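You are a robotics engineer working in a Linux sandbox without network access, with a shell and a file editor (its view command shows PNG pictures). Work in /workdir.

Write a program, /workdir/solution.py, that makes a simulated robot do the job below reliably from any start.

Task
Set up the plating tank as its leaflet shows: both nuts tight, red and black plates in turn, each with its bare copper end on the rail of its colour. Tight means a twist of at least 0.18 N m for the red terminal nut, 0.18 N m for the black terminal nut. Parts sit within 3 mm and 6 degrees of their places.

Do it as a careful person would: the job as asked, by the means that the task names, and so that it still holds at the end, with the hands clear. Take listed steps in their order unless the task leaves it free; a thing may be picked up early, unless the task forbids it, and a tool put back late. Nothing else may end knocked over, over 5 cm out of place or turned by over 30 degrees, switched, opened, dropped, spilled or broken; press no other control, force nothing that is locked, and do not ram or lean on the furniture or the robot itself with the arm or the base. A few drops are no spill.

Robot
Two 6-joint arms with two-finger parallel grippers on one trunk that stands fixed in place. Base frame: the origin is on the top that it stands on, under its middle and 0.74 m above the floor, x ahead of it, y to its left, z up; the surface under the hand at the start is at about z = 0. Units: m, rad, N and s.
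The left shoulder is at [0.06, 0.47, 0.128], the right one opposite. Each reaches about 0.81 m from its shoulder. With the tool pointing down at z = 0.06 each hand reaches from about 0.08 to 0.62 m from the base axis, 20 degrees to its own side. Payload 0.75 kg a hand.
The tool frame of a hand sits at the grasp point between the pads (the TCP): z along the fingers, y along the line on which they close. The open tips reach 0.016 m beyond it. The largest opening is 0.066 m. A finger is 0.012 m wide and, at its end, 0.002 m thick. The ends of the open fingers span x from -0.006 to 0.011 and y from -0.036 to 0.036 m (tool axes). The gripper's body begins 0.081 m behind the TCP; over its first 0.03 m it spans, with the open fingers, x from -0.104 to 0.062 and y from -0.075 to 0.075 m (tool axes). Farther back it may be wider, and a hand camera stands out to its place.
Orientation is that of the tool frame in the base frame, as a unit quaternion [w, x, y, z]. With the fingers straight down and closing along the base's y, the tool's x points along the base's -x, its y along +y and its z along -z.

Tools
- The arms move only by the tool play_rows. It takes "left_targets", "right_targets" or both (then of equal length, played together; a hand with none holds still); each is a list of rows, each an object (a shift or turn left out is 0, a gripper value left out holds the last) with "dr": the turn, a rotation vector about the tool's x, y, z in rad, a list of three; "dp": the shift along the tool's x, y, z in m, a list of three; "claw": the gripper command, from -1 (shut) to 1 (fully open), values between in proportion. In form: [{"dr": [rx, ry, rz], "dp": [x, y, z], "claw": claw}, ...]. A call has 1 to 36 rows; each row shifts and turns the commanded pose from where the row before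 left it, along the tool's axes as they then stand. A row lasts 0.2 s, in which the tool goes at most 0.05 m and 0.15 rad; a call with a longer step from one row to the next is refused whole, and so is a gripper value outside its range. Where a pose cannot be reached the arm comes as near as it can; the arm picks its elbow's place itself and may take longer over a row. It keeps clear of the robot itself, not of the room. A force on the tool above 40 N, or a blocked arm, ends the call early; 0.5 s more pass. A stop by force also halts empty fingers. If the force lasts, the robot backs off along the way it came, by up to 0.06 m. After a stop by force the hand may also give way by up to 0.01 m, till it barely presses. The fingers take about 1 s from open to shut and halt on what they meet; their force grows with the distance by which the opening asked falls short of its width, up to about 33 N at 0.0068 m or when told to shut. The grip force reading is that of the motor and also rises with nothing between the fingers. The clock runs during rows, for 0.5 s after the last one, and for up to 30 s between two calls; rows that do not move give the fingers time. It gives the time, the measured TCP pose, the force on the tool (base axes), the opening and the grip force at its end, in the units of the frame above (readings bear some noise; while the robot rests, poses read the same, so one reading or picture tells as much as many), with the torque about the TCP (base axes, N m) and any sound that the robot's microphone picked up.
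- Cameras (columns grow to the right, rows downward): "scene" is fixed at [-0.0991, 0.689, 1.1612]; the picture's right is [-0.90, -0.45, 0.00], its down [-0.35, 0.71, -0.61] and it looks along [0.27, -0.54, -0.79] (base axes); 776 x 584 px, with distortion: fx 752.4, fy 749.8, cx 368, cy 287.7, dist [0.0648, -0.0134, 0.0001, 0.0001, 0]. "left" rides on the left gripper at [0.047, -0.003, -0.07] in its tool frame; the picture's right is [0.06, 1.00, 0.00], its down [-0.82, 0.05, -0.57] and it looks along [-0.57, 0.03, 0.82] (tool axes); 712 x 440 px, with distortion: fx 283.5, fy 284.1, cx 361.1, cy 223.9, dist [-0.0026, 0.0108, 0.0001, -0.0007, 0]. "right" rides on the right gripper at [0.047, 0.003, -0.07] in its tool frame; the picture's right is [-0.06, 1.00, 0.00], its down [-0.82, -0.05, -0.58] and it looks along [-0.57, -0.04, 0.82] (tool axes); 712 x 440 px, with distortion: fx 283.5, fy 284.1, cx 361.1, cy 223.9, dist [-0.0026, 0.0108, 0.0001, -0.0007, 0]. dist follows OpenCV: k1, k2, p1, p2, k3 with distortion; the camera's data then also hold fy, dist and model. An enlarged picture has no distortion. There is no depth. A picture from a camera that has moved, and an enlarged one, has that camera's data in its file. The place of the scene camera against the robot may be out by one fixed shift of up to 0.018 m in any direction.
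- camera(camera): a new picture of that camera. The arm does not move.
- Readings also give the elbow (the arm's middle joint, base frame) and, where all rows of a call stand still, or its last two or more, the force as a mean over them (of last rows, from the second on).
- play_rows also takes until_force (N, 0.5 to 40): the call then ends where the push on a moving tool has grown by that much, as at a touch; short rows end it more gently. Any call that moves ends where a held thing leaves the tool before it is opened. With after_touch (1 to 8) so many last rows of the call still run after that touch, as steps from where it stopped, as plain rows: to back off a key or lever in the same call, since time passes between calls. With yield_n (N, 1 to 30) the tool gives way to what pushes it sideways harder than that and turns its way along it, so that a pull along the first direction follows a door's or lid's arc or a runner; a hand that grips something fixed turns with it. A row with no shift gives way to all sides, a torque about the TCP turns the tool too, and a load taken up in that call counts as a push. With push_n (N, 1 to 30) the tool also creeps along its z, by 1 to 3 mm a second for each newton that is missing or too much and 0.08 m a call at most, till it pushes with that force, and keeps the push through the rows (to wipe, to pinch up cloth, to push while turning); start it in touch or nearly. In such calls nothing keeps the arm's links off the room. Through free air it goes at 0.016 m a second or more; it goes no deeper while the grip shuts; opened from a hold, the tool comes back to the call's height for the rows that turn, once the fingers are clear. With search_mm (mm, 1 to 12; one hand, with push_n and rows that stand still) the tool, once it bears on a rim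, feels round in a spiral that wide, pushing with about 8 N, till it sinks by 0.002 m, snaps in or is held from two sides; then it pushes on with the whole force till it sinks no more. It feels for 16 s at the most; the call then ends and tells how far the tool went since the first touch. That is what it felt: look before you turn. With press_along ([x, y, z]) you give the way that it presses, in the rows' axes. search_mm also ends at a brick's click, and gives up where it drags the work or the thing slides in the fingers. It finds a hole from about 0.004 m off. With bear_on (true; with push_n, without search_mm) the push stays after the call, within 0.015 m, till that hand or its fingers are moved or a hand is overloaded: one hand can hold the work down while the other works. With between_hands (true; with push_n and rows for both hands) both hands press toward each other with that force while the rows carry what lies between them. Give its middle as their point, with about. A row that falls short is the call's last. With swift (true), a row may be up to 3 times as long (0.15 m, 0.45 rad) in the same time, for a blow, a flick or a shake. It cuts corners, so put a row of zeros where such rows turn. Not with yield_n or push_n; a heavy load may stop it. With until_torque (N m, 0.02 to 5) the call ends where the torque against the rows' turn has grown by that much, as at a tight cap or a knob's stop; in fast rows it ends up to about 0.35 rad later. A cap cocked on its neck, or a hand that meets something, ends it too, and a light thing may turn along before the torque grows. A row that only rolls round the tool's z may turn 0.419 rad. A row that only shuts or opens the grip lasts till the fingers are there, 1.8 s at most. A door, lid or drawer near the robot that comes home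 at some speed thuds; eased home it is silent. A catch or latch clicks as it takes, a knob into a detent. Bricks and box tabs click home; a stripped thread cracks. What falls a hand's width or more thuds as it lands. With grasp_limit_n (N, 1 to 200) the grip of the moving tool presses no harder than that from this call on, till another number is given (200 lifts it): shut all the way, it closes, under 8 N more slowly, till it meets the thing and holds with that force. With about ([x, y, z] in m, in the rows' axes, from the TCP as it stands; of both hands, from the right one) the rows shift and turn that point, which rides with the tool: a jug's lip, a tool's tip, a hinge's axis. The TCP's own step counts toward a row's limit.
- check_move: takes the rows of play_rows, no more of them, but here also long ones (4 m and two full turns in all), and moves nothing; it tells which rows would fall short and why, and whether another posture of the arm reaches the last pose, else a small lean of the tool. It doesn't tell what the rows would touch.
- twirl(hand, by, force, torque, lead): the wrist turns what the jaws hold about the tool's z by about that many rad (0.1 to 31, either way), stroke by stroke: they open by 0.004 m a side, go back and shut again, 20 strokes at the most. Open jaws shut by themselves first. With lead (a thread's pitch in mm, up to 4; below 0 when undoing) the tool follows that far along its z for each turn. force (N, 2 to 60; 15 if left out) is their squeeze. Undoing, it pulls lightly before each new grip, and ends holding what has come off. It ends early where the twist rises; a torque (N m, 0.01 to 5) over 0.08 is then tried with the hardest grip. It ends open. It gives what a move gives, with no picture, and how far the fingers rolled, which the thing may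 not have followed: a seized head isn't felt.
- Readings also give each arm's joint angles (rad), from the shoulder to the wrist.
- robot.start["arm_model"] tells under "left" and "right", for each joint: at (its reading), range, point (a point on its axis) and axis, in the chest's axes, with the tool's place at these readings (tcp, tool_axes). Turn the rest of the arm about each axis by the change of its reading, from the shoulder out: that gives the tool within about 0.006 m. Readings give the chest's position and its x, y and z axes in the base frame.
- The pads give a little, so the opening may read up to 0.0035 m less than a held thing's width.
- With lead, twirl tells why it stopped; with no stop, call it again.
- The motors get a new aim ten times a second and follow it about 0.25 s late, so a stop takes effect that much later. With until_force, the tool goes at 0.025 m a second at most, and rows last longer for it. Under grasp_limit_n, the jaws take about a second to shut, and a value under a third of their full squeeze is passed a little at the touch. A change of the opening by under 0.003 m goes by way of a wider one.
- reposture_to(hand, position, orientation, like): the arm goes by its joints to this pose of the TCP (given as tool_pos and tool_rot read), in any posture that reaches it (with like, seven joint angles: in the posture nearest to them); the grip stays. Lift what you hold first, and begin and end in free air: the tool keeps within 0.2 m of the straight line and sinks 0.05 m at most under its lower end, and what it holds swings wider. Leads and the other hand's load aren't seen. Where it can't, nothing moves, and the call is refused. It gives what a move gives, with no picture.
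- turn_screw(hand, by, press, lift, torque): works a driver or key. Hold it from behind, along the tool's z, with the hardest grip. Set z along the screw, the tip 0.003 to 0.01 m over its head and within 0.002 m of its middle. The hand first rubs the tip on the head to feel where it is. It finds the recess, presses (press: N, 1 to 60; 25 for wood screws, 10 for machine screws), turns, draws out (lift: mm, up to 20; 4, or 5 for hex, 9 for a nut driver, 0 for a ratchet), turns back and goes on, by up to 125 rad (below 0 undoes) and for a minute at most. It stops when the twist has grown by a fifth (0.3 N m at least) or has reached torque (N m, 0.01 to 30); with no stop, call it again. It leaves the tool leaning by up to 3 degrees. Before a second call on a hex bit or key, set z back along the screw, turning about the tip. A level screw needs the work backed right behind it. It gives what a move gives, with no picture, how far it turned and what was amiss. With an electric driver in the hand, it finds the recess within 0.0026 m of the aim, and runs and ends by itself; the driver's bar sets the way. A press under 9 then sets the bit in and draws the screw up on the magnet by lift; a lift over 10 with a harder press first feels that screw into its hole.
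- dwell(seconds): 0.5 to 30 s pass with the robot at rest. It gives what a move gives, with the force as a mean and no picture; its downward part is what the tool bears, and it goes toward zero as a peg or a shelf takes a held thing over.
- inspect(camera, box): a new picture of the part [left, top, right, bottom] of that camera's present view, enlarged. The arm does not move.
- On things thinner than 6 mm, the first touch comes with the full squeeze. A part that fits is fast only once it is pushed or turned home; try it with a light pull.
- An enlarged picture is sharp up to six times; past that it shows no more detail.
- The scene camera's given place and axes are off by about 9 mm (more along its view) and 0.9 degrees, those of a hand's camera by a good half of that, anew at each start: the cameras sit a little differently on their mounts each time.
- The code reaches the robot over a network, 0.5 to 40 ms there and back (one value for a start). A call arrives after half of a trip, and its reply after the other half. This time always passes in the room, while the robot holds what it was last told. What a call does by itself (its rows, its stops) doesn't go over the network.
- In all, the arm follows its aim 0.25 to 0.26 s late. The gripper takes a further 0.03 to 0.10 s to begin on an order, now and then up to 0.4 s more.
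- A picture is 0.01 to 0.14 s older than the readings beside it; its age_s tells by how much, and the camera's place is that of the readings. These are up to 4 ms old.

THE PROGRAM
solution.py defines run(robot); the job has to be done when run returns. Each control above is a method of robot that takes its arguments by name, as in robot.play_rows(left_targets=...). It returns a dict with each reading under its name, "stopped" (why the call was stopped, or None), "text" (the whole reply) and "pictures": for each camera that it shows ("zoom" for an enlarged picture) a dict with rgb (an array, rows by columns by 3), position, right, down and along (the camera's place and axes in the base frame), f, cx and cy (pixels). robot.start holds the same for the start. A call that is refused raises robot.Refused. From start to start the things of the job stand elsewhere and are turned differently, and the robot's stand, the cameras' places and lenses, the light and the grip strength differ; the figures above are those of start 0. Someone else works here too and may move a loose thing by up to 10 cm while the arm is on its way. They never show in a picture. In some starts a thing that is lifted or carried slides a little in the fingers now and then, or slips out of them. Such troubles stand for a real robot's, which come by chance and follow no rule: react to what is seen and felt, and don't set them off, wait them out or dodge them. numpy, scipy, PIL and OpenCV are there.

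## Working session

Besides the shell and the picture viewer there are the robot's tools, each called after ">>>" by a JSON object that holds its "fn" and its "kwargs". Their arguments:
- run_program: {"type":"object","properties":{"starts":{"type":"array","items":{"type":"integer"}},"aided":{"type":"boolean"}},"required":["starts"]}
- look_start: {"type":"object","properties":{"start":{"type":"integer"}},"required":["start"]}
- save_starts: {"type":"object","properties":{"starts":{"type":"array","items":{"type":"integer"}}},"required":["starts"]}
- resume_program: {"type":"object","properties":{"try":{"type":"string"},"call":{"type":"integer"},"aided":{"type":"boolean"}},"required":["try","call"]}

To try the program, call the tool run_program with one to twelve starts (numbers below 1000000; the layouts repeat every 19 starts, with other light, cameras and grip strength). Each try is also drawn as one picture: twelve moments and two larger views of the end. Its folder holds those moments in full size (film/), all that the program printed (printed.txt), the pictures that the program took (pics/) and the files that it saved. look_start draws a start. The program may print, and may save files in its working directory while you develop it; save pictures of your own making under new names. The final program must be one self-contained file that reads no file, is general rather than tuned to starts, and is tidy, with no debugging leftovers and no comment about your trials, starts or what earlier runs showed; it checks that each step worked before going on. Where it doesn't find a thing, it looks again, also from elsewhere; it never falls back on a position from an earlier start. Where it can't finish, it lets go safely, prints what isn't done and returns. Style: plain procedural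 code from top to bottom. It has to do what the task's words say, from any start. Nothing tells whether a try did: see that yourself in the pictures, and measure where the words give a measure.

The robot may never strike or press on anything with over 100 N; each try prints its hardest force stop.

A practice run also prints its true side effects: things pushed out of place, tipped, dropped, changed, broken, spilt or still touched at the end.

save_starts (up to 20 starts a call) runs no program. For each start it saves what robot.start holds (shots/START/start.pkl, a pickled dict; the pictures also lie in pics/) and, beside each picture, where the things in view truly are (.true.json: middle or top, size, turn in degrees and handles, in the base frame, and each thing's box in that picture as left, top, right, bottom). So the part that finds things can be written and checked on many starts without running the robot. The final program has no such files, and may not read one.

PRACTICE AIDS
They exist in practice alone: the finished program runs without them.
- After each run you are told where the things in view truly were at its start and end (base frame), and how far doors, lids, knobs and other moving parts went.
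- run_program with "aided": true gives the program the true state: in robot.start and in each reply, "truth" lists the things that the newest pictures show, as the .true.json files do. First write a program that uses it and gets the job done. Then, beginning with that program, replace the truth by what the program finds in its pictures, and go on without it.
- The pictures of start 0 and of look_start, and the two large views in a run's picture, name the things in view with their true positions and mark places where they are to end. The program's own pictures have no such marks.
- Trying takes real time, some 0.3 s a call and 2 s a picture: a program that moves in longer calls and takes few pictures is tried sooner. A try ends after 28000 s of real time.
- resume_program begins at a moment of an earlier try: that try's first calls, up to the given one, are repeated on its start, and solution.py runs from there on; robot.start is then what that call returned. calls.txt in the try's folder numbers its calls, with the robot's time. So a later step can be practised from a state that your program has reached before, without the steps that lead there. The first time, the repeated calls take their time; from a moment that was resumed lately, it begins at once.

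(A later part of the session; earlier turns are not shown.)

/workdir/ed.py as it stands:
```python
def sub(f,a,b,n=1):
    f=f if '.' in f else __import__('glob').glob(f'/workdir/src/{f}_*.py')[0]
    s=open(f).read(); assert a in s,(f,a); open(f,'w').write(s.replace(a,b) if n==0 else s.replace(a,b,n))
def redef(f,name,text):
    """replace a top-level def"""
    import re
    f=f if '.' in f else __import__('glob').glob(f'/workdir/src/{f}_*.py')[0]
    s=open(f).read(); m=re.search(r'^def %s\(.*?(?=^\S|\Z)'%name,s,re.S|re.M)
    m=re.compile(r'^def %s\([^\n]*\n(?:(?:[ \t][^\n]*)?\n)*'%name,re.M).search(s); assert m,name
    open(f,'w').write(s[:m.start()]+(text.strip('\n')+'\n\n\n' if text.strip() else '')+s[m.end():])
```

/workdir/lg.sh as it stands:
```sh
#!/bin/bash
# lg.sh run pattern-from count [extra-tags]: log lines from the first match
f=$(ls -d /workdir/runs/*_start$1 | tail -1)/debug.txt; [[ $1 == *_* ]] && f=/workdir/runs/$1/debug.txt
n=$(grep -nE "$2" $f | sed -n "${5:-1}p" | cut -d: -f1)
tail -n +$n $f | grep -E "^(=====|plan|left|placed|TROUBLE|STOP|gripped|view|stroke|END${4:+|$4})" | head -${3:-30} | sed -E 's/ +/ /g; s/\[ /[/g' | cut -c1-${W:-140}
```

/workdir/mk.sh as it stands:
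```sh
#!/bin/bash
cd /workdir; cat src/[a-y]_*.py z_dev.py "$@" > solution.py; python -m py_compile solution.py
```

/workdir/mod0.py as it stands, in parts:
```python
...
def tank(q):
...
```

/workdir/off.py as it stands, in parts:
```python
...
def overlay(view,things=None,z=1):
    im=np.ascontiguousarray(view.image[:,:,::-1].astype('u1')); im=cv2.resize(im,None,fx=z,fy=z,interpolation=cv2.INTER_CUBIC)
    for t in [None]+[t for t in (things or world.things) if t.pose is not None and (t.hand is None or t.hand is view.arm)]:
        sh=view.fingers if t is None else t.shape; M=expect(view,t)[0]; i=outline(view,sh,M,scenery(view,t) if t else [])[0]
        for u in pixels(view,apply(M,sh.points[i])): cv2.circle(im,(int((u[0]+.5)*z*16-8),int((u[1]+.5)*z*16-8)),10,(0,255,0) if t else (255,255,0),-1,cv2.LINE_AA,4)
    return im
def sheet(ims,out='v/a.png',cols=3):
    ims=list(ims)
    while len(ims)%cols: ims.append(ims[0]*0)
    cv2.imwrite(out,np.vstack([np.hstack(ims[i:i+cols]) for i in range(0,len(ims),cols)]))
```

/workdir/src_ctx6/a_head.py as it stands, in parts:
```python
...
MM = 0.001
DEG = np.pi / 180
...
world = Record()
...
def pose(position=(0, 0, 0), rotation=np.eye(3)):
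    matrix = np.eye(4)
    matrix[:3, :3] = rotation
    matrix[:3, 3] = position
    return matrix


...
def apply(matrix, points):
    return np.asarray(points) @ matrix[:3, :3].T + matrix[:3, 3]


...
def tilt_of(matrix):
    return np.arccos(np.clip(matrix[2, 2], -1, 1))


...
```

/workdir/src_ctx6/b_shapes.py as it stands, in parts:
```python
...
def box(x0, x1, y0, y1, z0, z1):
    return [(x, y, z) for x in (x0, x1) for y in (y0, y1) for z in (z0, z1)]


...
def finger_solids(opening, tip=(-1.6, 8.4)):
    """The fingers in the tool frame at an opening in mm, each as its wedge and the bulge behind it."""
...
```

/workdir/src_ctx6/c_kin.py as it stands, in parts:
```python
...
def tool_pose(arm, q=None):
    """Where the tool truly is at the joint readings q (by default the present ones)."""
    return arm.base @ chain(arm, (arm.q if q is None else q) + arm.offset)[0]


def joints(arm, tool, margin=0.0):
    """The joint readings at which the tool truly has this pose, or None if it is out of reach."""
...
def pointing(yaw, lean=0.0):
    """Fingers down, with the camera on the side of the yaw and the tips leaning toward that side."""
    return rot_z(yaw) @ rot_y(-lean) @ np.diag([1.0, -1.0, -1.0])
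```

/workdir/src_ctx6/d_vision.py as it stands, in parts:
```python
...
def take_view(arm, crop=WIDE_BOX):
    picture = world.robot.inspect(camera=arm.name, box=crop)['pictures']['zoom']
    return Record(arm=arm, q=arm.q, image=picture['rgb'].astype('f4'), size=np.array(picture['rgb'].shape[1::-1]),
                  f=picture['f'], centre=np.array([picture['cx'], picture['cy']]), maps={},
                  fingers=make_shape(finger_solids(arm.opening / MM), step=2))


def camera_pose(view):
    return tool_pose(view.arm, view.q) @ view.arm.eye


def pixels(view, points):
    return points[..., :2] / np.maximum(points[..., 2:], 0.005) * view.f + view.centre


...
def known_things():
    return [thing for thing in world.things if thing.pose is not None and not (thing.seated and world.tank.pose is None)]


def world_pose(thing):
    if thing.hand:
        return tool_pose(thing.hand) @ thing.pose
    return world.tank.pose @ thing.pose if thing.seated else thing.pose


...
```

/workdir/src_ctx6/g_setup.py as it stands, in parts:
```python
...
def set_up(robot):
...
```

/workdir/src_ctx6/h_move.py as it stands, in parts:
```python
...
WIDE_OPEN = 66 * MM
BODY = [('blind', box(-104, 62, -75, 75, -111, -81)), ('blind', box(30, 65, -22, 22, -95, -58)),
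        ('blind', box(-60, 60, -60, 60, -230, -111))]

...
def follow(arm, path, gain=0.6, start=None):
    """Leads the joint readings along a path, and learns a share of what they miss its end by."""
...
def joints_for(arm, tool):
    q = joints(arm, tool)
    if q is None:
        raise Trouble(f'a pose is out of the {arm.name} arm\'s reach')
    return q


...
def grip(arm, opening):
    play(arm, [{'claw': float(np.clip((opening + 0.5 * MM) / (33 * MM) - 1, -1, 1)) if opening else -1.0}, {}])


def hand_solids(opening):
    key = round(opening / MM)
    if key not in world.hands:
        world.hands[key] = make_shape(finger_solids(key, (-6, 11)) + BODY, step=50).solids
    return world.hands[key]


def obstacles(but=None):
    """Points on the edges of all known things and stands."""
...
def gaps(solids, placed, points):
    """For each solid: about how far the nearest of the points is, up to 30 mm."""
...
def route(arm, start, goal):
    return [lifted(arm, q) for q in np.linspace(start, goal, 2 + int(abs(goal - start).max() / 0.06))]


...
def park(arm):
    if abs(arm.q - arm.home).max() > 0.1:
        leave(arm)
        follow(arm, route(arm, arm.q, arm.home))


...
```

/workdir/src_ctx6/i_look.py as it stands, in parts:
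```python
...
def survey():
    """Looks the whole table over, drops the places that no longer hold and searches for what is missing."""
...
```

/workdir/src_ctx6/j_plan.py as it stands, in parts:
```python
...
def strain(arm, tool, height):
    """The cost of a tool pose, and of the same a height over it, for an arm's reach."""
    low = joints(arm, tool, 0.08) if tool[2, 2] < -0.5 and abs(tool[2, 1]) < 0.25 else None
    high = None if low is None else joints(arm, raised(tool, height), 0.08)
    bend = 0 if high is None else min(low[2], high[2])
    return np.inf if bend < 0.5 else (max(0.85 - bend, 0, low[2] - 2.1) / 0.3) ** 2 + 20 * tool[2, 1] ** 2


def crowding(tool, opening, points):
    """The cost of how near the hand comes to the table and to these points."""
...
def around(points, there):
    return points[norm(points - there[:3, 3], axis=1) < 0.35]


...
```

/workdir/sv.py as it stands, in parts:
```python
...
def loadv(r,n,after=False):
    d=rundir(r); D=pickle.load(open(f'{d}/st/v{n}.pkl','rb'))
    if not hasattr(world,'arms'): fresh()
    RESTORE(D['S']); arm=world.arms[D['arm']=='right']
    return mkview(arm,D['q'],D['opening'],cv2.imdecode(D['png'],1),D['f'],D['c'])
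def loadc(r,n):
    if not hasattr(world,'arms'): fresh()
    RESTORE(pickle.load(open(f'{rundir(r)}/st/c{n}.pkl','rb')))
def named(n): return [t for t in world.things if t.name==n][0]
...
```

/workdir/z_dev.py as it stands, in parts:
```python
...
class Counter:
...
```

View /workdir/v/a.png

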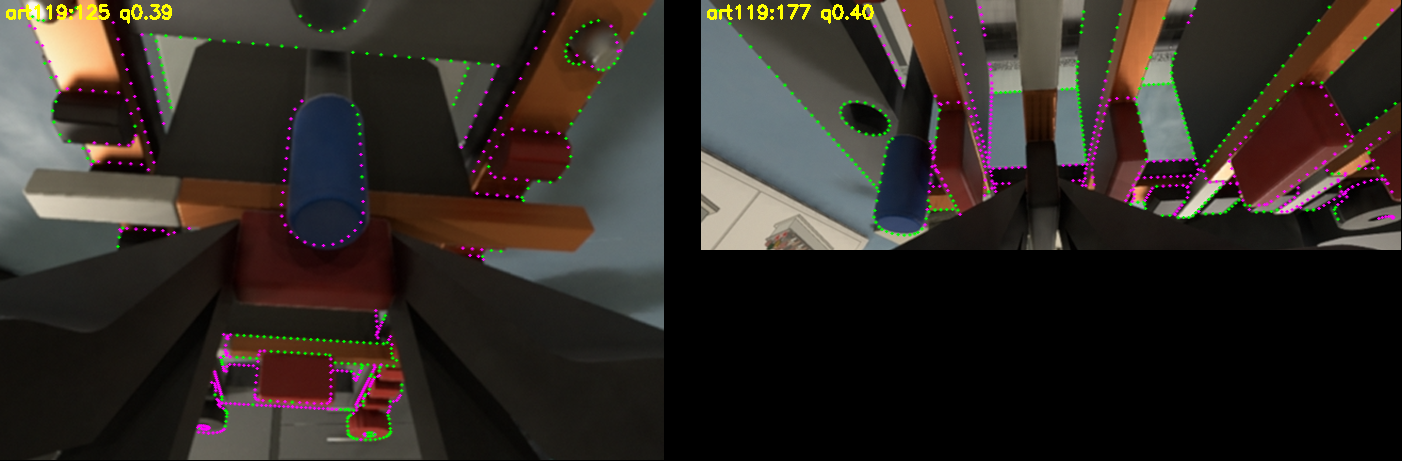

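```bash
cd /workdir; ls runs/022_start122 | head -20; cat runs/022_start122/printed.txt; ./lg.sh 122 '===== (red|black) nut' 60; echo; cat runs/022_start124/printed.txt
```

```text
calls.txt
debug.txt
film
film.png
pics
printed.txt
solution.py
st
Trouble: the red nut is not where it was.
Trouble: no arm can bring the black nut to its place.
Trouble: no arm can bring the black nut to its place.
Trouble: no arm can bring the black nut to its place.
Trouble: no arm can bring the black nut to its place.
Trouble: no arm can bring the black nut to its place.
Trouble: no arm can bring the black nut to its place.
Trouble: no arm can bring the black nut to its place.
Not done: red plate 1, red plate 2, red plate 3, red plate 4, black plate 1, black plate 2, black plate 3, heater, probe, thermometer, black nut.
===== red nut call 188 t 308.9 cpu 41.18
plan red nut left 0 105 0.0 direct
view 35 left call 191 [439.9 347.4 168.2]
view 36 left call 195 [440.1 347.2 74.7]
view 37 left call 197 [439.9 346.2 45.4]
gripped red nut 24.9 25.6 [0.1 -0.7 0.7 -0.1 -1.2 -1.4] 33.0
view 38 left call 210 [437.1 347.2 175.8]
view 39 left call 213 [338.7 41. 173.4]
view 40 left call 216 [338.4 43.2 156.7]
view 41 left call 219 [340.2 43. 139.3]
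left red nut -1.36 [0.3 0. -1.5 2.9 1.7 0.8]
===== red nut on stud call 226 t 359.8 cpu 42.8
view 42 left call 240 [341. 43.2 134.3]
stroke red nut 5.65 -1.73 [103.9 50.1 9.3] []
gripped red nut 24.9 25.6 [1.1 -0. -1. -5.7 2.1 0.1] 32.1
view 43 left call 260 [339.8 44. 131. ]
stroke red nut 11.31 -3.22 [102.5 52. 7.8] []
gripped red nut 24.5 25.6 [1.8 0.2 -1.9 4.7 25.7 87.8] 33.4
view 44 left call 275 [340.4 43.4 132.4]
stroke red nut 16.96 -2.8 [103.7 50.4 8.2] []
gripped red nut 24.0 25.6 [0.2 -0. 1.7 2.2 -10.6 -2.6] 32.5
view 45 left call 291 [340.9 44.6 134.7]
stroke red nut 22.62 -2.84 [103.8 50.3 8.2] []
gripped red nut 24.4 25.6 [0.4 -0. -1.1 -0.3 -7.8 0.8] 33.1
view 46 left call 310 [338.7 45.1 134.4]
stroke red nut 28.27 -4.19 [103.6 51. 6.8] []
gripped red nut 24.4 25.6 [1.7 -0.1 0.4 -5.1 -19.4 -0.6] 33.0
view 47 left call 327 [338.7 47.3 131.1]
stroke red nut 33.93 -5.82 [103.4 51.5 5.2] []
gripped red nut 24.5 25.6 [0.9 -0.3 0.1 -18.1 -10.6 -60. ] 32.9
view 48 left call 342 [339.7 47.3 126.3]
stroke red nut 38.19 -6.0 [102.8 51.3 4. ] [130.]
gripped red nut 24.8 25.6 [0.8 0.1 -0.1 20.6 1.2 -2. ] 32.8
view 49 left call 352 [339.9 47.6 127.8]
TROUBLE the red nut is not where it was
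view 50 left call 357 [265.2 63.4 332.9]
view 51 left call 359 [269. 238.8 349.2]
view 52 left call 361 [290.7 408.3 358.9]
view 53 left call 364 [314.5 507.2 357.9]
view 54 right call 369 [256.1 -65.5 324.5]
view 55 right call 371 [266.8 -244.9 336.8]
view 56 right call 373 [285.5 -414.4 350.3]
view 57 right call 376 [320.4 -503. 345.5]
view 58 right call 378 [177.6 -19.8 328.1]
view 59 left call 383 [257.6 65.7 342.1]
===== red nut call 383 t 632.2 cpu 56.74
plan red nut left 0 0 0.31 direct
view 60 left call 386 [338.3 52.5 200.8]
view 61 left call 388 [338.2 49.9 173.1]
view 62 left call 391 [338.5 49.4 140.9]
gripped red nut 24.8 25.6 [-0.9 -0. -1.3 1.4 -4.5 0.2] 33.2
===== red nut on stud call 397 t 653.1 cpu 58.26
view 63 left call 406 [339.5 48.6 136.9]
stroke red nut 0.5 -4.61 [104.1 49.9 6.4] [295.]
gripped red nut 24.7 25.6 [-0.6 -0.1 0.2 1.2 -1.7 1.8] 32.6
view 64 left call 417 [339.5 49.5 129.8]
stroke red nut 1.0 -5.25 [104. 49.9 5.7] [295. 240.]
view 65 left call 420 [340.1 47.6 171.3]
placed red nut 0.84 0.06 [0. -0.2 -5.2 1.1 -0.2 -1116.8]
===== black nut call 421 t 676.2 cpu 60.75

Trouble: the left arm was stopped (stopped in row 3 (left hand): the held thing left the tool; the commanded pose is now the measured one).
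Trouble: the heater has slid in the fingers.
Trouble: the heater is not where it was.
Trouble: no arm can bring the heater to its place.
Trouble: no arm can bring the heater to its place.
Trouble: no arm can bring the heater to its place.
Trouble: no arm can bring the heater to its place.
Trouble: no arm can bring the heater to its place.
Not done: heater, probe, thermometer.
```

```bash
cd /workdir; export OMP_NUM_THREADS=1 OPENBLAS_NUM_THREADS=1; python - <<'E'
from sv import *
ims=[]
for n in (50,51,59,49):
    v=loadv('runs/022_start122',n); im=overlay(v,known_things(),z=1); cv2.putText(im,f'{n}',(5,18),0,.6,(0,255,255),2); ims.append(im)
h,w=max(i.shape[0] for i in ims),max(i.shape[1] for i in ims)
sheet([cv2.copyMakeBorder(i,0,h-i.shape[0],0,w-i.shape[1],0) for i in ims],cols=2)
loadc('runs/022_start122',421)
t=named('black nut'); print(t.pose, tilt_of(t.pose)/DEG); print(world.tank.pose)
E
grep -E "(found|cand) black nut" runs/022_start122/debug.txt | head -20 | cut -c1-120
```

```text
[[-0.0253  0.998  -0.0584  0.1958]
 [-0.6391 -0.0611 -0.7667  0.169 ]
 [-0.7687  0.0179  0.6394  0.0048]
 [ 0.      0.      0.      1.    ]] 50.25450096448684
[[ 0.9903  0.139  -0.004   0.2289]
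 [-0.139   0.9903  0.0012  0.0144]
 [ 0.0042 -0.0006  1.      0.0962]
 [ 0.      0.      0.      1.    ]]
cand black nut 0.76 0.0 0.7 0.97 0.09 0.64 [0.2 0.2 0. ]
cand black nut 0.76 47.0 0.69 0.93 0.09 0.08 [0.2 0.2 0. ]
cand black nut 0.76 47.0 0.77 0.93 0.09 1.5 [0.2 0.2 0. ]
cand black nut 0.75 47.0 0.83 0.97 0.09 0.54 [0.2 0.2 0. ]
cand black nut 0.75 47.0 0.62 0.9 0.09 0.09 [0.2 0.2 0. ]
cand black nut 0.74 47.0 0.69 1.0 0.1 0.12 [0.2 0.2 0. ]
cand black nut 0.73 0.0 0.57 0.89 0.08 0.12 [0.2 0.2 0. ]
cand black nut 0.72 0.0 0.53 0.85 0.07 0.83 [0.2 0.2 0. ]
cand black nut 0.72 0.0 0.51 0.69 0.07 0.78 [0.2 0.2 0. ]
cand black nut 0.72 0.0 0.5 0.66 0.06 0.51 [0.2 0.2 0. ]
cand black nut 0.72 47.0 0.8 0.89 0.08 0.23 [0.2 0.2 0. ]
cand black nut 0.72 47.0 0.63 0.88 0.08 0.11 [0.2 0.2 0. ]
cand black nut 0.71 47.0 0.62 0.9 0.09 0.86 [0.2 0.2 0. ]
cand black nut 0.71 47.0 0.62 0.89 0.08 0.11 [0.2 0.2 0. ]
cand black nut 0.7 47.0 0.55 0.9 0.09 1.31 [0.2 0.2 0. ]
cand black nut 0.69 0.0 0.56 0.84 0.08 0.23 [0.2 0.2 0. ]
cand black nut 0.69 47.0 0.46 0.7 0.06 0.3 [0.2 0.2 0. ]
cand black nut 0.69 0.0 0.54 0.83 0.08 1.48 [0.2 0.2 0. ]
cand black nut 0.69 47.0 0.64 0.86 0.08 0.06 [0.2 0.2 0. ]
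cand black nut 0.68 47.0 0.66 0.97 0.1 0.95 [0.2 0.2 0. ]
```

View /workdir/v/a.png

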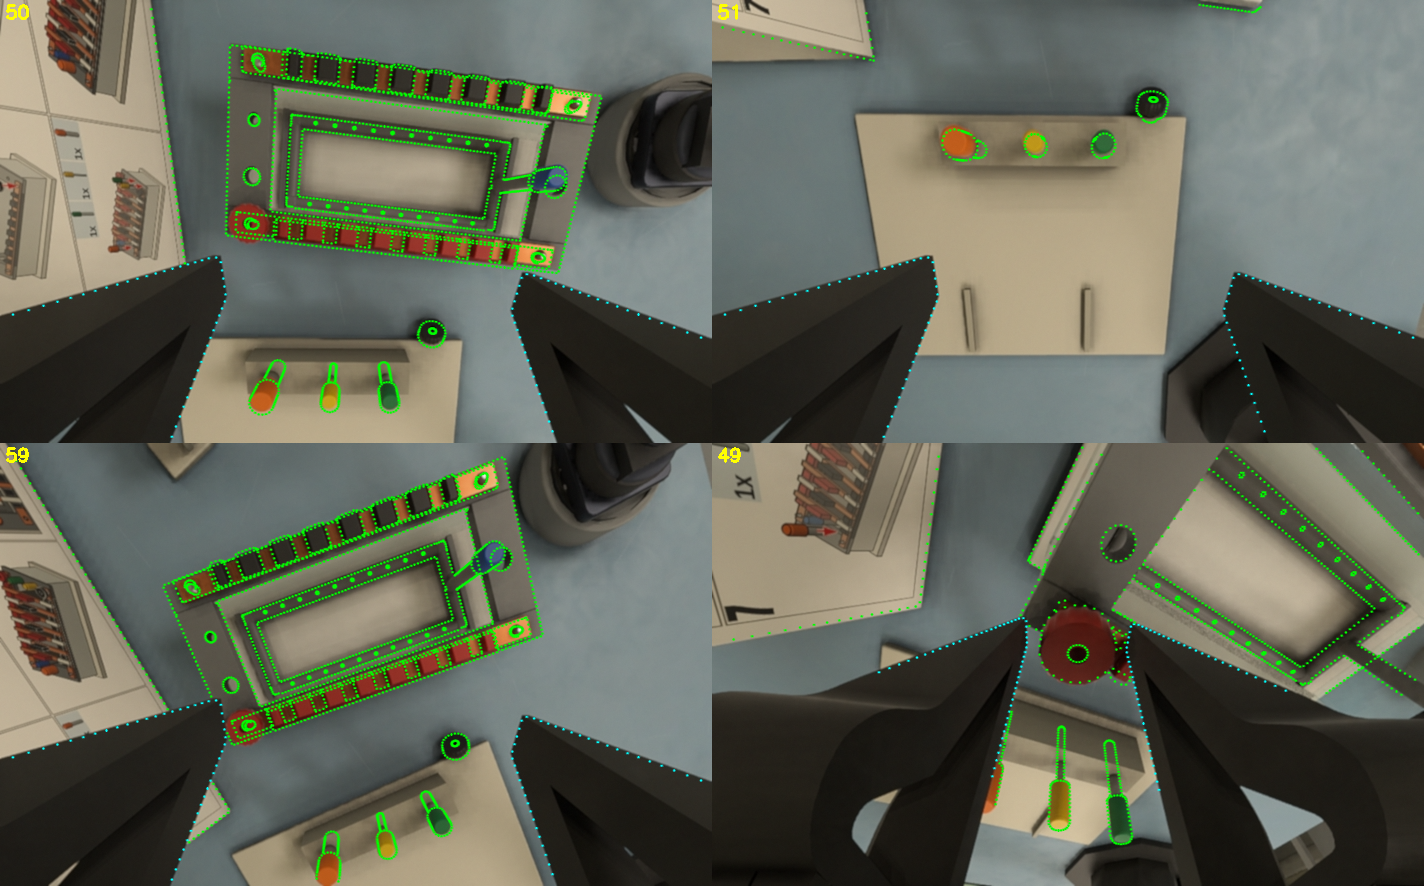

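```bash
cd /workdir; export OMP_NUM_THREADS=1 OPENBLAS_NUM_THREADS=1; cat t17.py | head -40; ls shots | tr '\n' ' '; python - <<'E'
from sv import *
loadc('runs/022_start122',421)
t=named('black nut'); there=world_pose(t); pts=around(obstacles(t),there); R=[]
for arm in world.arms:
  for g in t.grasps:
    tool=there@g.tool; s=strain(arm,tool,t.lift)
    if s<50:
        sol=hand_solids(g.opening); room=gaps(sol,tool,pts)/MM; h=np.array([(so.corners@tool[2,:3]).min()+tool[2,3] for so in sol])/MM
        R.append((g.cost+s+crowding(tool,g.opening,pts),arm.name,g.lean,g.yaw,s,room.round(),h.round(),tool[:3,2].round(2),tool[:3,0].round(2)))
R.sort(key=lambda r:r[0])
for r in R[:12]: print(*r)
for o in world.things: 
    if o.kind=='probe': print(o.name,o.pose[:3,3])
import json
for s in (8,):
    d=json.load(open(f'shots/{s}/pics/000_scene.true.json')) if os.path.exists(f'shots/{s}/pics/000_scene.true.json') else None
    print([ (x.get('name'),x.get('middle')) for x in (d if isinstance(d,list) else d.get('things',[])) if 'nut' in str(x.get('name'))] if d else os.listdir(f'shots/{s}/pics'))
E
```

```text
from off import *
GROUPS=[['sparger'],['red rail','black rail'],['red nut','black nut'],[f'red plate {k}' for k in (1,2,3,4)],[f'black plate {k}' for k in (1,2,3)],['heater','probe','thermometer']]
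def load_est(s):
    V=load_survey(s) if s!=3 else load_new('runs/012_start3'); E=pickle.load(open(f'survey/est{s if s!=3 else 22}.pkl','rb')); T=truth(s); world.stands=E['stands']
    for t,M in zip(world.things,E['things']):
        t.pose=M
        if M is None and t.kind!='leaflet': continue
        if t.kind=='leaflet':
            t.pose=pose([*{0:(.55,-.07),1:(.48,.03),2:(.53,.05),3:(.42,.02),4:(.53,.17),5:(.55,.17),6:(.49,-.05),7:(.54,-.17),8:(.42,-.08),9:(.52,.03),10:(.53,-.06),11:(.47,.02),12:(.46,-.05),13:(.54,-.02),14:(.46,-.1),15:(.52,-.03),16:(.46,-.12),17:(.54,-.03),18:(.53,-.14)}[s],0],rot_y(30*DEG)); continue
        e=terr(t,T)
        if e!='notruth': M[:3,3]-=np.array(eval(e))*MM
    for k in STANDS: note_stands(k)
    map_table(V); world.slots=[t.pose for t in world.things if t.kind=='plate' and t.pose is not None]
    return V
def named(n): return [t for t in world.things if t.name==n][0]
def sm(m): return '%s%d%s'%(m.arm.name[0].upper(),m.grasp.lean,'w'*(m.grasp.width>.03))
if __name__=='__main__':
  for s in eval(sys.argv[1]):
    load_est(s); o=[]; t0=time.time()
    for g in GROUPS:
      ts=[named(n) for n in g]
      if ts[0].kind=='plate': share_places(ts)
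      for t in ts:
        if t.pose is None: o.append(t.name+'?')
        else:
            try:
                m=plan(t)
                if m.spot is not None or m.cost>8: o.append(t.name+':'+sm(m)+('' if m.spot is None else '>(%.2f,%.2f,%d)>%s'%(*m.spot[:2,3],tilt_of(m.spot)/DEG,sm(m.onward)))+' drop%d'%(m.drop*1000)*(m.drop>0)+'/%.0f'%m.cost)
            except Trouble: o.append(t.name+':NONE')
        t.pose=t.place; t.seated=True
    print(s,' | '.join(o),'%.0fs'%(time.time()-t0),flush=True)
0 1 10 11 12 13 14 15 16 17 18 2 3 4 5 6 7 8 9 60.79946608959941 left 40 0 0.0063883510512637845 [30. 30.  6.  6. -2. -1.  9.] [  5.  48.   6.  50.  91.  68. 121.] [ 0.03  0.18 -0.98] [-0.06 -0.98 -0.18]
63.50612201997605 left -56 180 0.07761990863183012 [ 2. -2. 30. 30.  2. 17. 30.] [  7.  51.   6.  50.  96.  74. 127.] [ 0.01 -0.1  -0.99] [ 0.06  0.99 -0.1 ]
72.52751734599319 left 48 0 0.0063883510512637845 [30. 30.  2. -3.  9. 11. 20.] [  7.  51.   7.  52. 100.  78. 131.] [ 0.02  0.04 -1.  ] [-0.06 -1.   -0.04]
88.33885443719291 left 40 345 0.6602023586394048 [28. 28.  9.  9. -5. -2. -1.] [  9.  53.   2.  38.  78.  65. 110.] [-0.14  0.2  -0.97] [-0.25 -0.95 -0.16]
102.31079557786272 left 48 345 0.6602023586394048 [28. 27.  5.  4. -6. 10. 14.] [ 10.  55.   4.  41.  87.  74. 120.] [-0.17  0.07 -0.98] [-0.23 -0.97 -0.02]
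128.27484417284862 left -64 195 1.6323742572774624 [-3. -5. 30. 30.  5. 30. 30.] [  9.  51.   1.  34.  68.  57. 100.] [ 0.24 -0.23 -0.94] [-0.05  0.97 -0.25]
140.68783520475284 left -56 195 1.158607832960097 [-1. -3. 30. 30. -8. 30. 23.] [ 10.  54.   2.  37.  78.  67. 111.] [ 0.23 -0.1  -0.97] [-0.08  0.99 -0.12]
143.72657386898607 left -48 180 0.006388351051263718 [  6.   6.  30.  30. -11.  17.  20.] [  7.  53.   7.  51.  99.  82. 131.] [ 0.02  0.04 -1.  ] [0.06 1.   0.04]
149.1493091406784 left -56 165 0.6602023586394069 [  5.   4.  28.  26. -11.  -6.  16.] [  3.  39.  10.  54.  82.  69. 114.] [-0.2  -0.07 -0.98] [ 0.21  0.97 -0.11]
155.49658212623896 left 56 345 0.6602023586394048 [ 27.  26.  -0.  -4. -10.  21.  16.] [ 10.  53.   3.  39.  77.  79. 114.] [-0.2  -0.07 -0.98] [-0.21 -0.97  0.11]
155.56189369593235 left -72 165 0.9126441588539115 [  1.  -9.  28.  25. -11.   4.   9.] [ 1. 33.  8. 47. 60. 47. 90.] [-0.25 -0.34 -0.91] [ 0.14  0.92 -0.38]
157.0180677511886 left -64 165 0.7109694540940846 [  0.  -3.  28.  25. -10.  -2.  11.] [  2.  37.   9.  51.  71.  58. 103.] [-0.23 -0.2  -0.95] [ 0.18  0.95 -0.25]
heater [0.3494 0.1909 0.0073]
probe [0.2432 0.1947 0.0072]
thermometer [0.2944 0.192  0.0073]Traceback (most recent call last):
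  File "<stdin>", line 16, in <module>
NameError: name 'os' is not defined. Did you mean: 's'? Or did you forget to import 'os'?
```

```bash
cd /workdir; ls runs/022_start122/film runs/022_start122/pics | head -30; python - <<'E'
import cv2,glob
fs=sorted(glob.glob('/workdir/runs/022_start122/film/*'))
print([ (f[-20:],cv2.imread(f).shape) for f in fs[:3]])
E
```

```text
runs/022_start122/film:
00_0s.png
01_31s.png
02_58s.png
03_88s.png
04_139s.png
05_176s.png
06_234s.png
07_294s.png
08_369s.png
09_457s.png
10_569s.png
11_696s.png

runs/022_start122/pics:
000_left.json
000_left.png
000_right.json
000_right.png
000_scene.json
000_scene.png
010_zoom.json
010_zoom.png
012_zoom.json
012_zoom.png
015_zoom.json
015_zoom.png
020_zoom.json
020_zoom.png
023_zoom.json
[('rt122/film/00_0s.png', (400, 640, 3)), ('t122/film/01_31s.png', (400, 640, 3)), ('t122/film/02_58s.png', (400, 640, 3))]
```

```bash
cd /workdir; python - <<'E'
import cv2,glob,numpy as np
a=cv2.imread('runs/022_start122/pics/000_scene.png'); b=cv2.imread('runs/022_start122/film/08_369s.png'); c=cv2.imread('runs/022_start122/film/05_176s.png')
a=cv2.resize(a,None,fx=800/584,fy=800/584,interpolation=cv2.INTER_CUBIC)
cv2.imwrite('v/a.png',np.hstack([a,np.vstack([b,c])]))
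E
```

```text
(no output)
```

View /workdir/v/a.png

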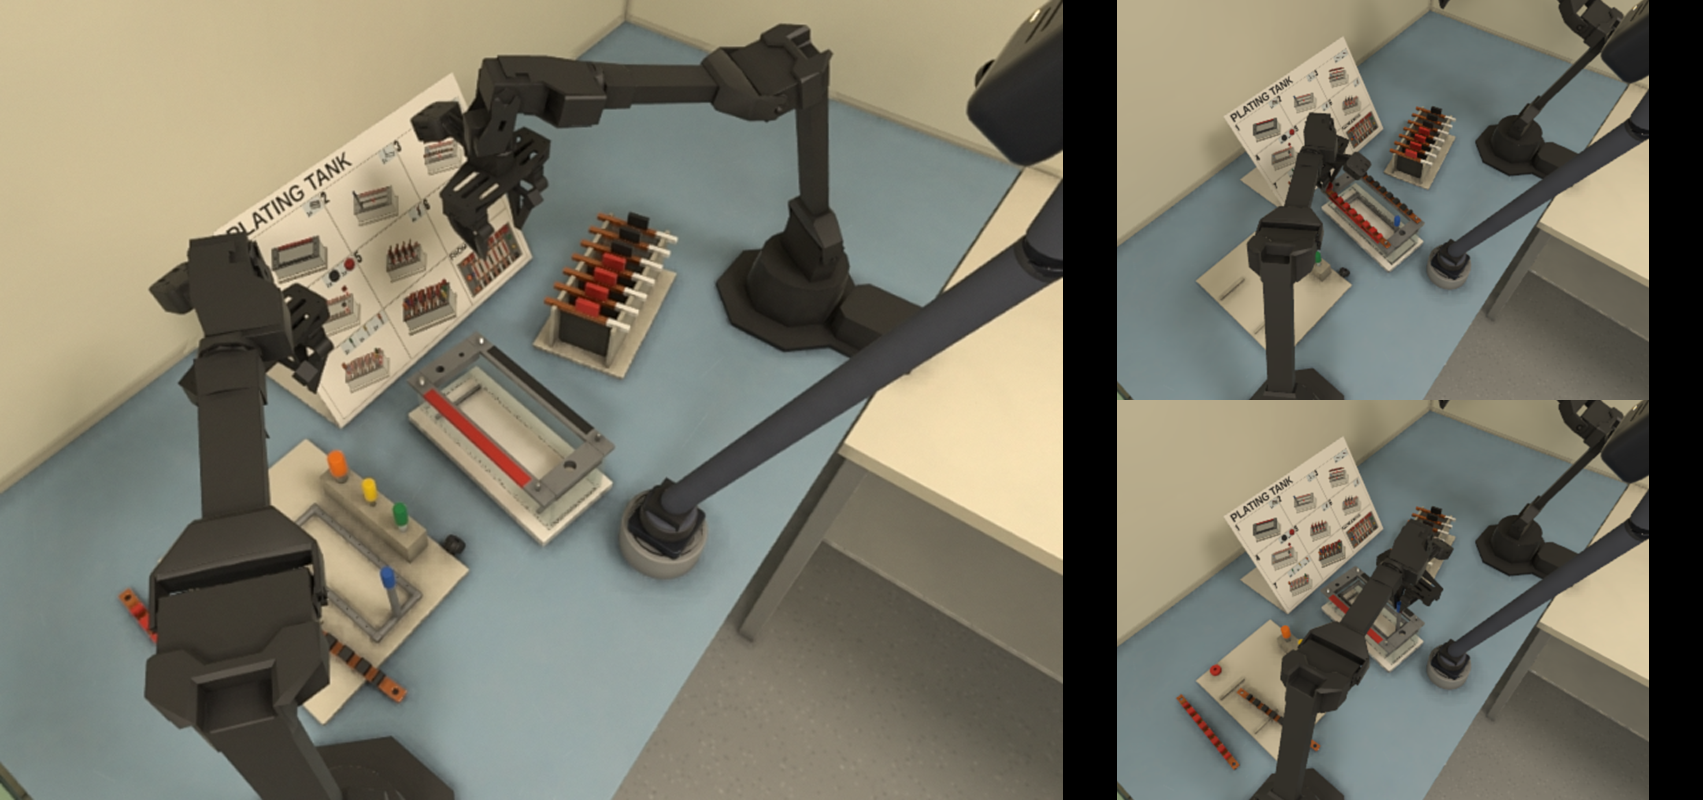

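```bash
cd /workdir; cat > z_e12.py <<'E'
def run(robot):
    set_up(Counter(robot)); survey()
    L,R=world.arms
    grip(R,34*MM)
    park(L); park(R)
    follow(R,route(R,R.q,joints_for(R,pose([0.25,-0.1,0.2],pointing(90*DEG,0)))))
    for lean in (85,):
        follow(L,route(L,L.q,joints_for(L,pose([0.25,0.16,0.40],pointing(-90*DEG,lean*DEG)))))
    for yaw in (90,45,0,-45,-90,-180,-135):
        try:
            follow(R,[joints_for(R,pose([0.25,-0.1,0.2],pointing(yaw*DEG,0)))])
        except Trouble as e: print(e); continue
        take_view(L,[200,40,520,240])
E
./mk.sh z_e12.py; export OMP_NUM_THREADS=1; python - <<'E'
from sv import *
loadc('runs/022_start122',421)
L,R=world.arms
print(joints(L,pose([0.25,0.16,0.40],pointing(-90*DEG,85*DEG))))
for yaw in (90,45,0,-45,-90,-180,-135): print(joints(R,pose([0.25,-0.1,0.2],pointing(yaw*DEG,0))))
c=pose([0.25,0.16,0.40],pointing(-90*DEG,85*DEG))@L.eye
for p in ([.25,-.1,.2],[.25,-.1,.3],[.25,-.1,.4],[.35,-.1,.3]):
    x=apply(inv(c),p); print(x[:2]/x[2]*284+[361,224])
E
```

```text
[ 0.5318 -0.4604  2.0641  1.469   1.0645  1.5448]
[1.0898 0.1908 1.4189 0.0357 1.5492 2.637 ]
[ 1.0898  0.1908  1.4189  0.0357  1.5492 -2.8607]
[ 1.0898  0.1908  1.4189  0.0357  1.5492 -2.0753]
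[ 1.0898  0.1908  1.4189  0.0357  1.5492 -1.2899]
[ 1.0898  0.1908  1.4189  0.0357  1.5492 -0.5046]
[1.0898 0.1908 1.4189 0.0357 1.5492 1.0662]
[1.0898 0.1908 1.4189 0.0357 1.5492 0.2808]
[354.5788 214.0019]
[358.2234 149.8343]
[363.5244  56.5046]
[275.8044 145.1725]
```

>>> {"fn": "run_program", "kwargs": {"starts": [0]}}

```text
start 0: the program ran to its end; ended at 169 s after 56 calls; force stops 0; side effects: none; picture: runs/023_start0/film.png
truly, at the start (base frame, m): plating tank middle [0.268, -0.053, 0.054], turned -153.0 degrees; air sparger middle [0.319, 0.217, 0.069], turned 0.0 degrees; red bus rail middle [0.369, 0.367, 0.016], turned -159.0 degrees; black bus rail middle [0.355, 0.287, 0.023], turned 0.0 degrees; anode plate middle [0.365, -0.237, 0.062], turned -114.0 degrees; cathode plate middle [0.312, -0.354, 0.062], turned -114.0 degrees; anode plate middle [0.351, -0.266, 0.062], turned -114.0 degrees; cathode plate middle [0.299, -0.383, 0.062], turned -114.0 degrees; anode plate middle [0.338, -0.295, 0.062], turned -114.0 degrees; cathode plate middle [0.286, -0.412, 0.062], turned -114.0 degrees; anode plate middle [0.325, -0.325, 0.062], turned -114.0 degrees; immersion heater middle [0.395, 0.145, 0.053], turned -90.0 degrees; stem thermometer middle [0.34, 0.145, 0.053], turned -90.0 degrees; reference probe middle [0.29, 0.145, 0.053], turned -90.0 degrees; red terminal nut middle [0.468, 0.112, 0.009], turned 66.0 degrees; black terminal nut middle [0.53, 0.209, 0.009], turned -104.0 degrees
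truly, at the end (base frame, m): plating tank middle [0.268, -0.053, 0.054], turned -153.0 degrees; air sparger middle [0.319, 0.217, 0.069], turned 0.0 degrees; red bus rail middle [0.369, 0.367, 0.016], turned -159.0 degrees; black bus rail middle [0.355, 0.287, 0.023], turned 0.0 degrees; anode plate middle [0.365, -0.237, 0.062], turned -114.0 degrees; cathode plate middle [0.312, -0.354, 0.062], turned -114.0 degrees; anode plate middle [0.351, -0.266, 0.062], turned -114.0 degrees; cathode plate middle [0.299, -0.383, 0.062], turned -114.0 degrees; anode plate middle [0.338, -0.295, 0.062], turned -114.0 degrees; cathode plate middle [0.286, -0.412, 0.062], turned -114.0 degrees; anode plate middle [0.325, -0.325, 0.062], turned -114.0 degrees; immersion heater middle [0.395, 0.145, 0.053], turned -90.0 degrees; stem thermometer middle [0.34, 0.145, 0.053], turned -90.0 degrees; reference probe middle [0.29, 0.145, 0.053], turned -90.0 degrees; red terminal nut middle [0.468, 0.112, 0.009], turned 66.0 degrees; black terminal nut middle [0.53, 0.209, 0.009], turned -104.0 degrees
```

```bash
cd /workdir; export OMP_NUM_THREADS=1; cat > t28.py <<'E'
from sv import *
import off
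B=eval(sys.argv[1]) if len(sys.argv)>1 else [c for n,c in BODY]
ims=[]
for n in range(12,18):
    v=loadv('runs/023_start0',n); R=world.arms[1]; T=inv(camera_pose(v))@tool_pose(R)
    im=np.ascontiguousarray((255*(v.image[...,::-1]/255)**0.55).astype('u1'))
    for k,c in enumerate(B+[c for n,c in finger_solids(R.opening/MM)]):
        uv=pixels(v,apply(T,np.array(c)*MM)); cv2.polylines(im,[cv2.convexHull(uv.round().astype('i4'))],True,[(0,255,0),(0,255,255),(255,0,255),(255,255,0),(0,0,255),(255,128,0)][k%6] if k<len(B) else (255,255,255),1,cv2.LINE_AA)
    ims.append(im[:,60:-60])
sheet(ims,cols=3)
E
python t28.py
```

```text
(no output)
```

View /workdir/v/a.png

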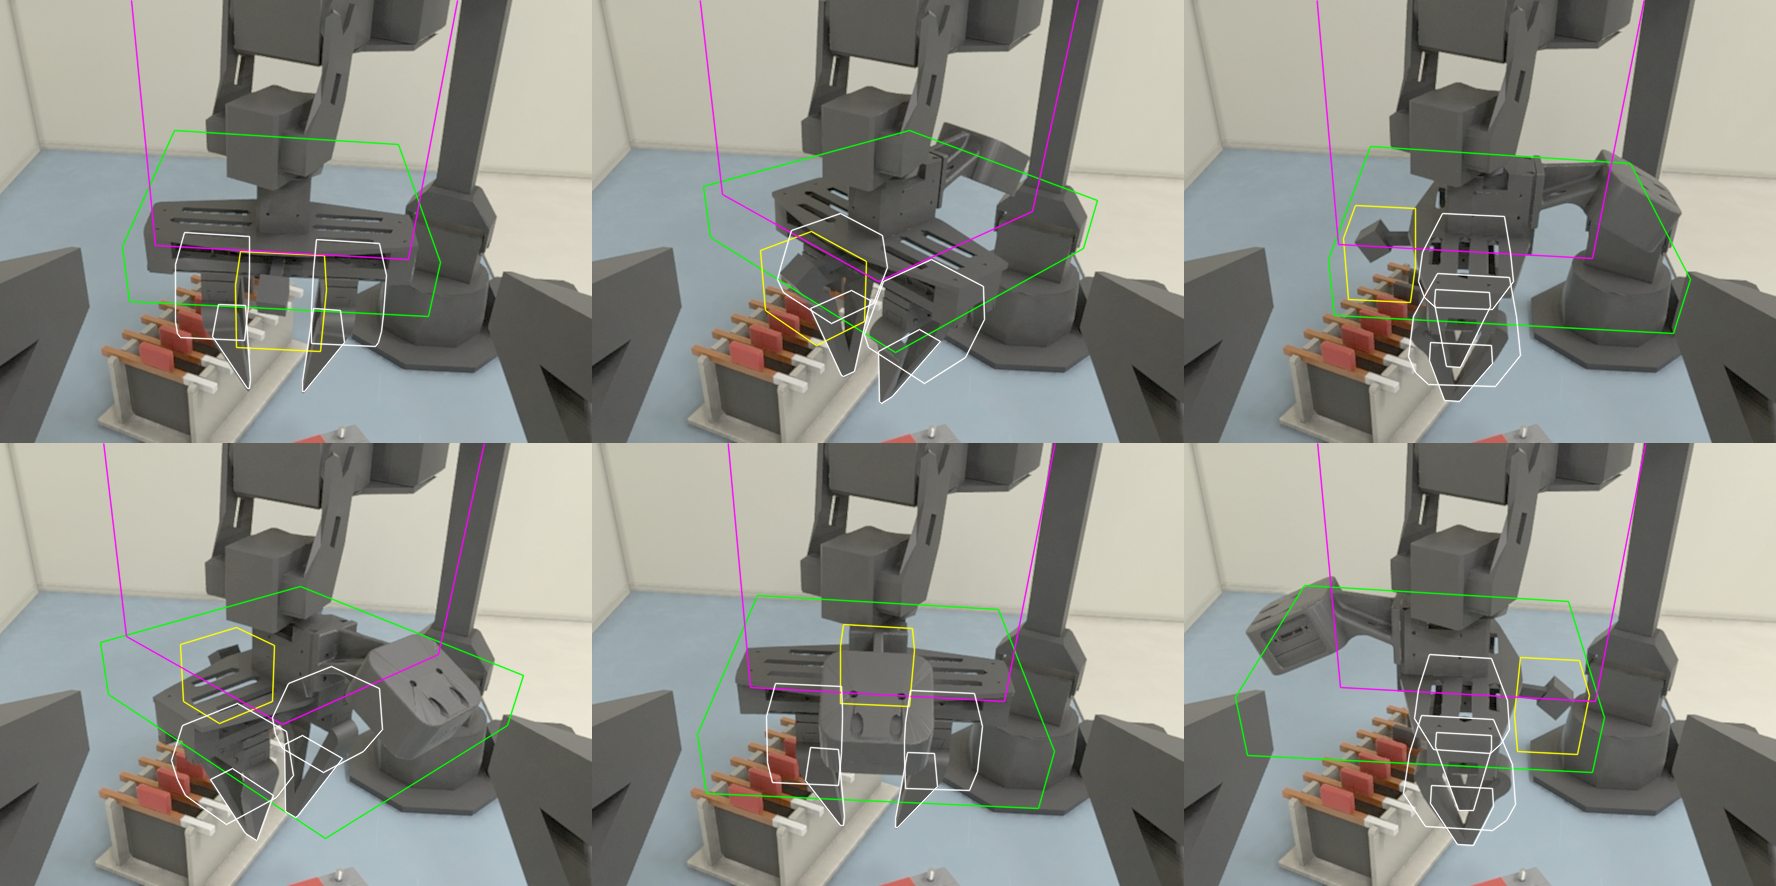

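```bash
cd /workdir; export OMP_NUM_THREADS=1; python t28.py "[box(-30,26,-76,76,-98,-70), box(26,62,-14,14,-92,-68), box(-105,-28,-24,24,-132,-83), box(-45,45,-45,45,-230,-98)]"
```

```text
(no output)
```

View /workdir/v/a.png

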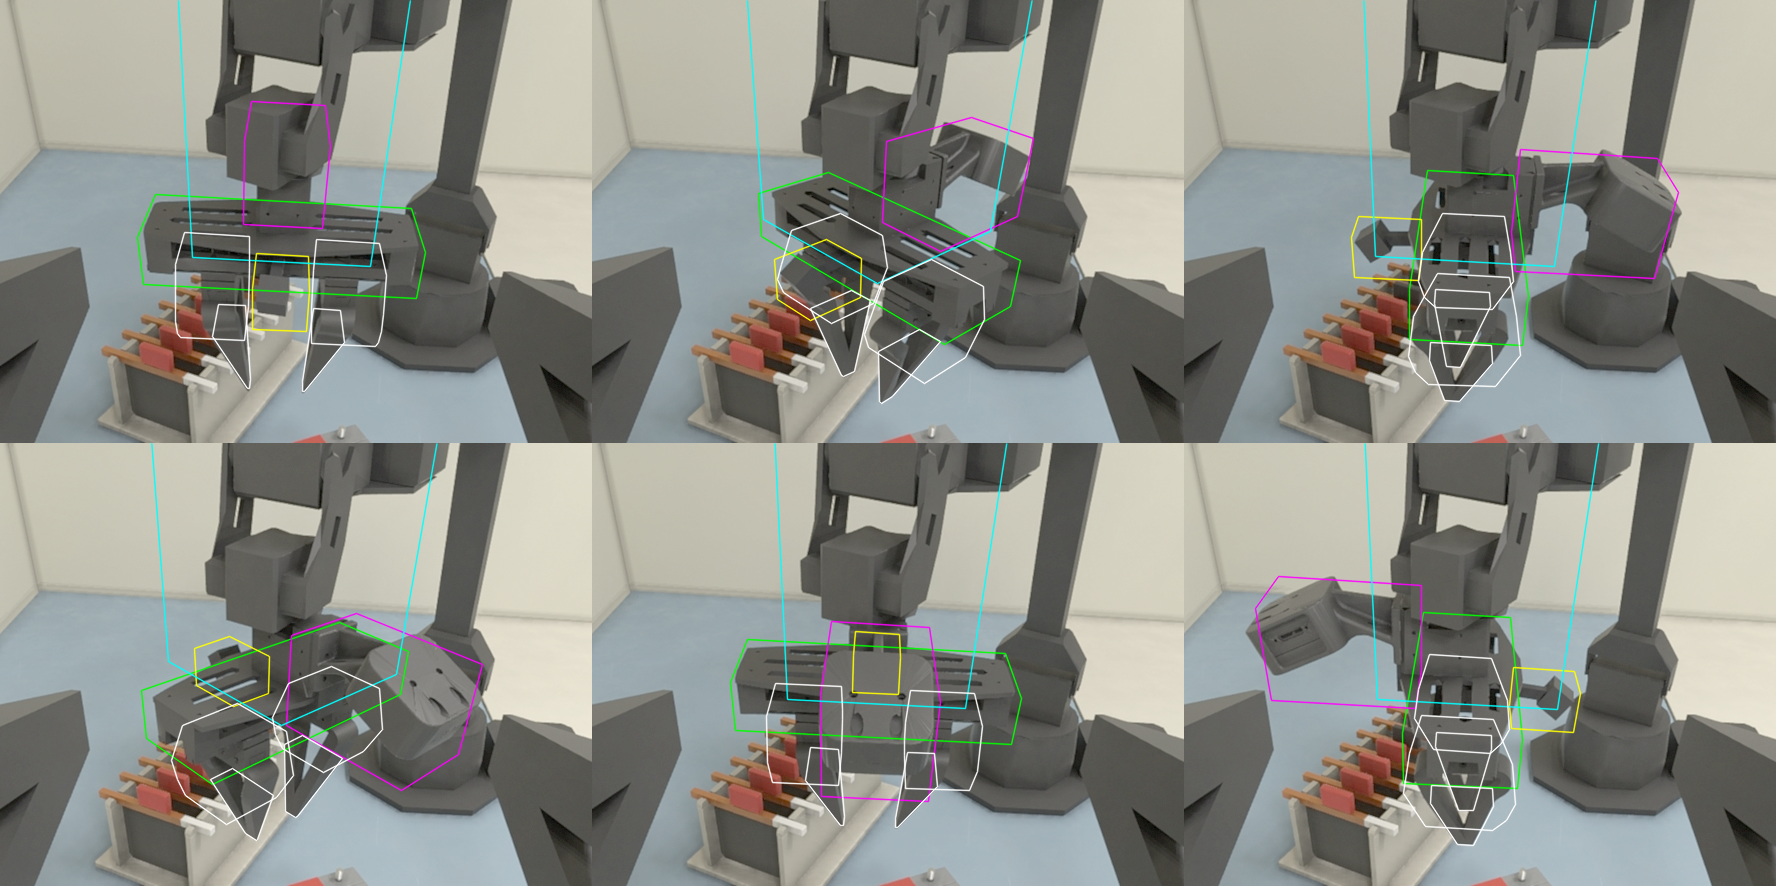

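```bash
cd /workdir; export OMP_NUM_THREADS=1; python - <<'E'
from ed import *
sub('h',"""BODY = [('blind', box(-104, 62, -75, 75, -111, -81)), ('blind', box(30, 65, -22, 22, -95, -58)),
        ('blind', box(-60, 60, -60, 60, -230, -111))]""","""# The hand behind the fingers: their runner, the camera, the bracket opposite and the wrist.
BODY = [('blind', corners) for corners in (box(-31, 27, -75, 75, -106, -79), box(27, 62, -14, 14, -92, -68),
                                           box(-112, -31, -25, 25, -134, -88), box(-48, 48, -48, 48, -230, -106))]""")
E
./lg.sh 124 '===== heater' 48 'slid|sight heater 0|line_up'
```

```text
===== heater call 1107 t 1472.9 cpu 119.26
plan heater left 32 195 8.12 direct
view 148 left call 1111 [392.9 146.2 180.3]
sight heater 0 1.0 0.06 0.06 0.3 [-0.5 0. -0.7 0.5 0.4 -9.6] [2. 2. 2. 8. 10. 111.]
view 149 left call 1113 [394.1 147.9 150.5]
sight heater 0 1.0 0.06 0.06 0.24 [-0.2 -0. -0.6 0.5 0.3 -6.1] [1. 1. 1. 8. 10. 111.]
view 150 left call 1115 [393.6 148.4 118.1]
sight heater 0 1.0 0.06 0.06 0.23 [0.2 -0.1 -0.1 0.5 0.6 2.1] [1. 1. 1. 8. 10. 111.]
gripped heater 18.6 19.8 [0.8 -0.1 0.2 -3.2 2.7 0.4] 23.3
view 151 left call 1127 [395.6 145.8 234. ]
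sight heater 0 1.0 0.04 0.04 1.79 [-0.1 0.2 -2. 0.3 -5.8 -0. ] [3. 1. 2. 14. 36. 11.]
slid [-1.4 0.1 1.5 0.6 -7.9 0.3]
view 152 left call 1130 [384.3 -24.1 210.2]
sight heater 0 0.54 0.02 0.02 0.23 [0.2 0.1 -0.1 -0.6 2.3 -0. ] [3. 1. 1. 15. 36. 11.]
slid [-1.7 0.1 1.4 0.6 -6.4 0.4]
view 153 left call 1134 [386.9 -23.2 188.9]
sight heater 0 0.46 0.02 0.02 0.05 [0.1 0.1 -0. -0.4 0.8 -0. ] [3. 1. 1. 15. 38. 12.]
slid [0. 0.1 -0.1 4.2 148.6 -13.7]
TROUBLE the heater has slid in the fingers
===== heater call 1135 t 1519.0 cpu 122.88
plan heater left 32 195 23.02 direct
view 154 left call 1137 [387.3 -20.3 219.5]
sight heater 0 0.77 0.03 0.03 0.06 [0. -0. -0.4 -0.7 0.5 1. ] [3. 4. 2. 52. 37. 46.]
slid [-0.3 0. 0.4 0.1 5.3 0.9]
view 155 left call 1144 [387.4 -22.2 188.4]
sight heater 0 0.87 0.08 0.08 0.04 [-0.1 0.2 -0.1 0.8 1.8 -0. ] [2. 1. 1. 16. 18. 50.]
slid [-0.4 0.1 0.5 -1.1 6.9 0.4]
line_up heater 42.0 1.11
view 156 left call 1150 [387.5 -21.6 189.3]
sight heater 0 0.84 0.08 0.08 0.03 [0.1 0.1 0. -0.2 -1.4 -0.8] [1. 1. 1. 12. 15. 49.]
slid [-0.4 0.1 0.5 -1.1 5.7 1.3]
line_up heater 42.0 0.57
left heater 32.1 [-4.5 -0.1 32.7 6.6 23. 3.6]
view 157 left call 1161 [387.4 -21.4 188.4]
sight heater 0 0.87 0.08 0.08 0.72 [-0.6 -0.2 -0.1 -0.3 1.6 9.1] [1. 1. 1. 11. 14. 49.]
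slid [-0.1 0.1 0.7 2.3 7.9 -7. ]
line_up heater 42.0 1.13
view 158 left call 1163 [387.3 -21.6 189.2]
sight heater 0 0.61 0.06 0.06 0.03 [0.1 -0. -0.1 0.4 -1. 1.7] [1. 1. 1. 10. 14. 46.]
slid [-0.2 0.1 1.2 1.4 11.2 -11.9]
line_up heater 42.0 1.05
view 159 left call 1171 [386.3 -21.6 194.4]
sight heater 0 0.39 0.04 0.04 0.05 [0.2 0. -0.1 1.1 -3.2 2.7] [2. 1. 1. 16. 19. 51.]
slid [-0.3 0.2 1.5 -15.6 17.4 -9.1]
line_up heater 42.0 2.39
view 160 left call 1175 [387.1 -22. 187.5]
sight heater 0 0.58 0.06 0.06 0.08 [0.3 -0. -0. 1.3 -2. 0.1] [2. 1. 1. 18. 19. 57.]
slid [-0.4 0.1 1.5 -19.5 11.8 -11.2]
```

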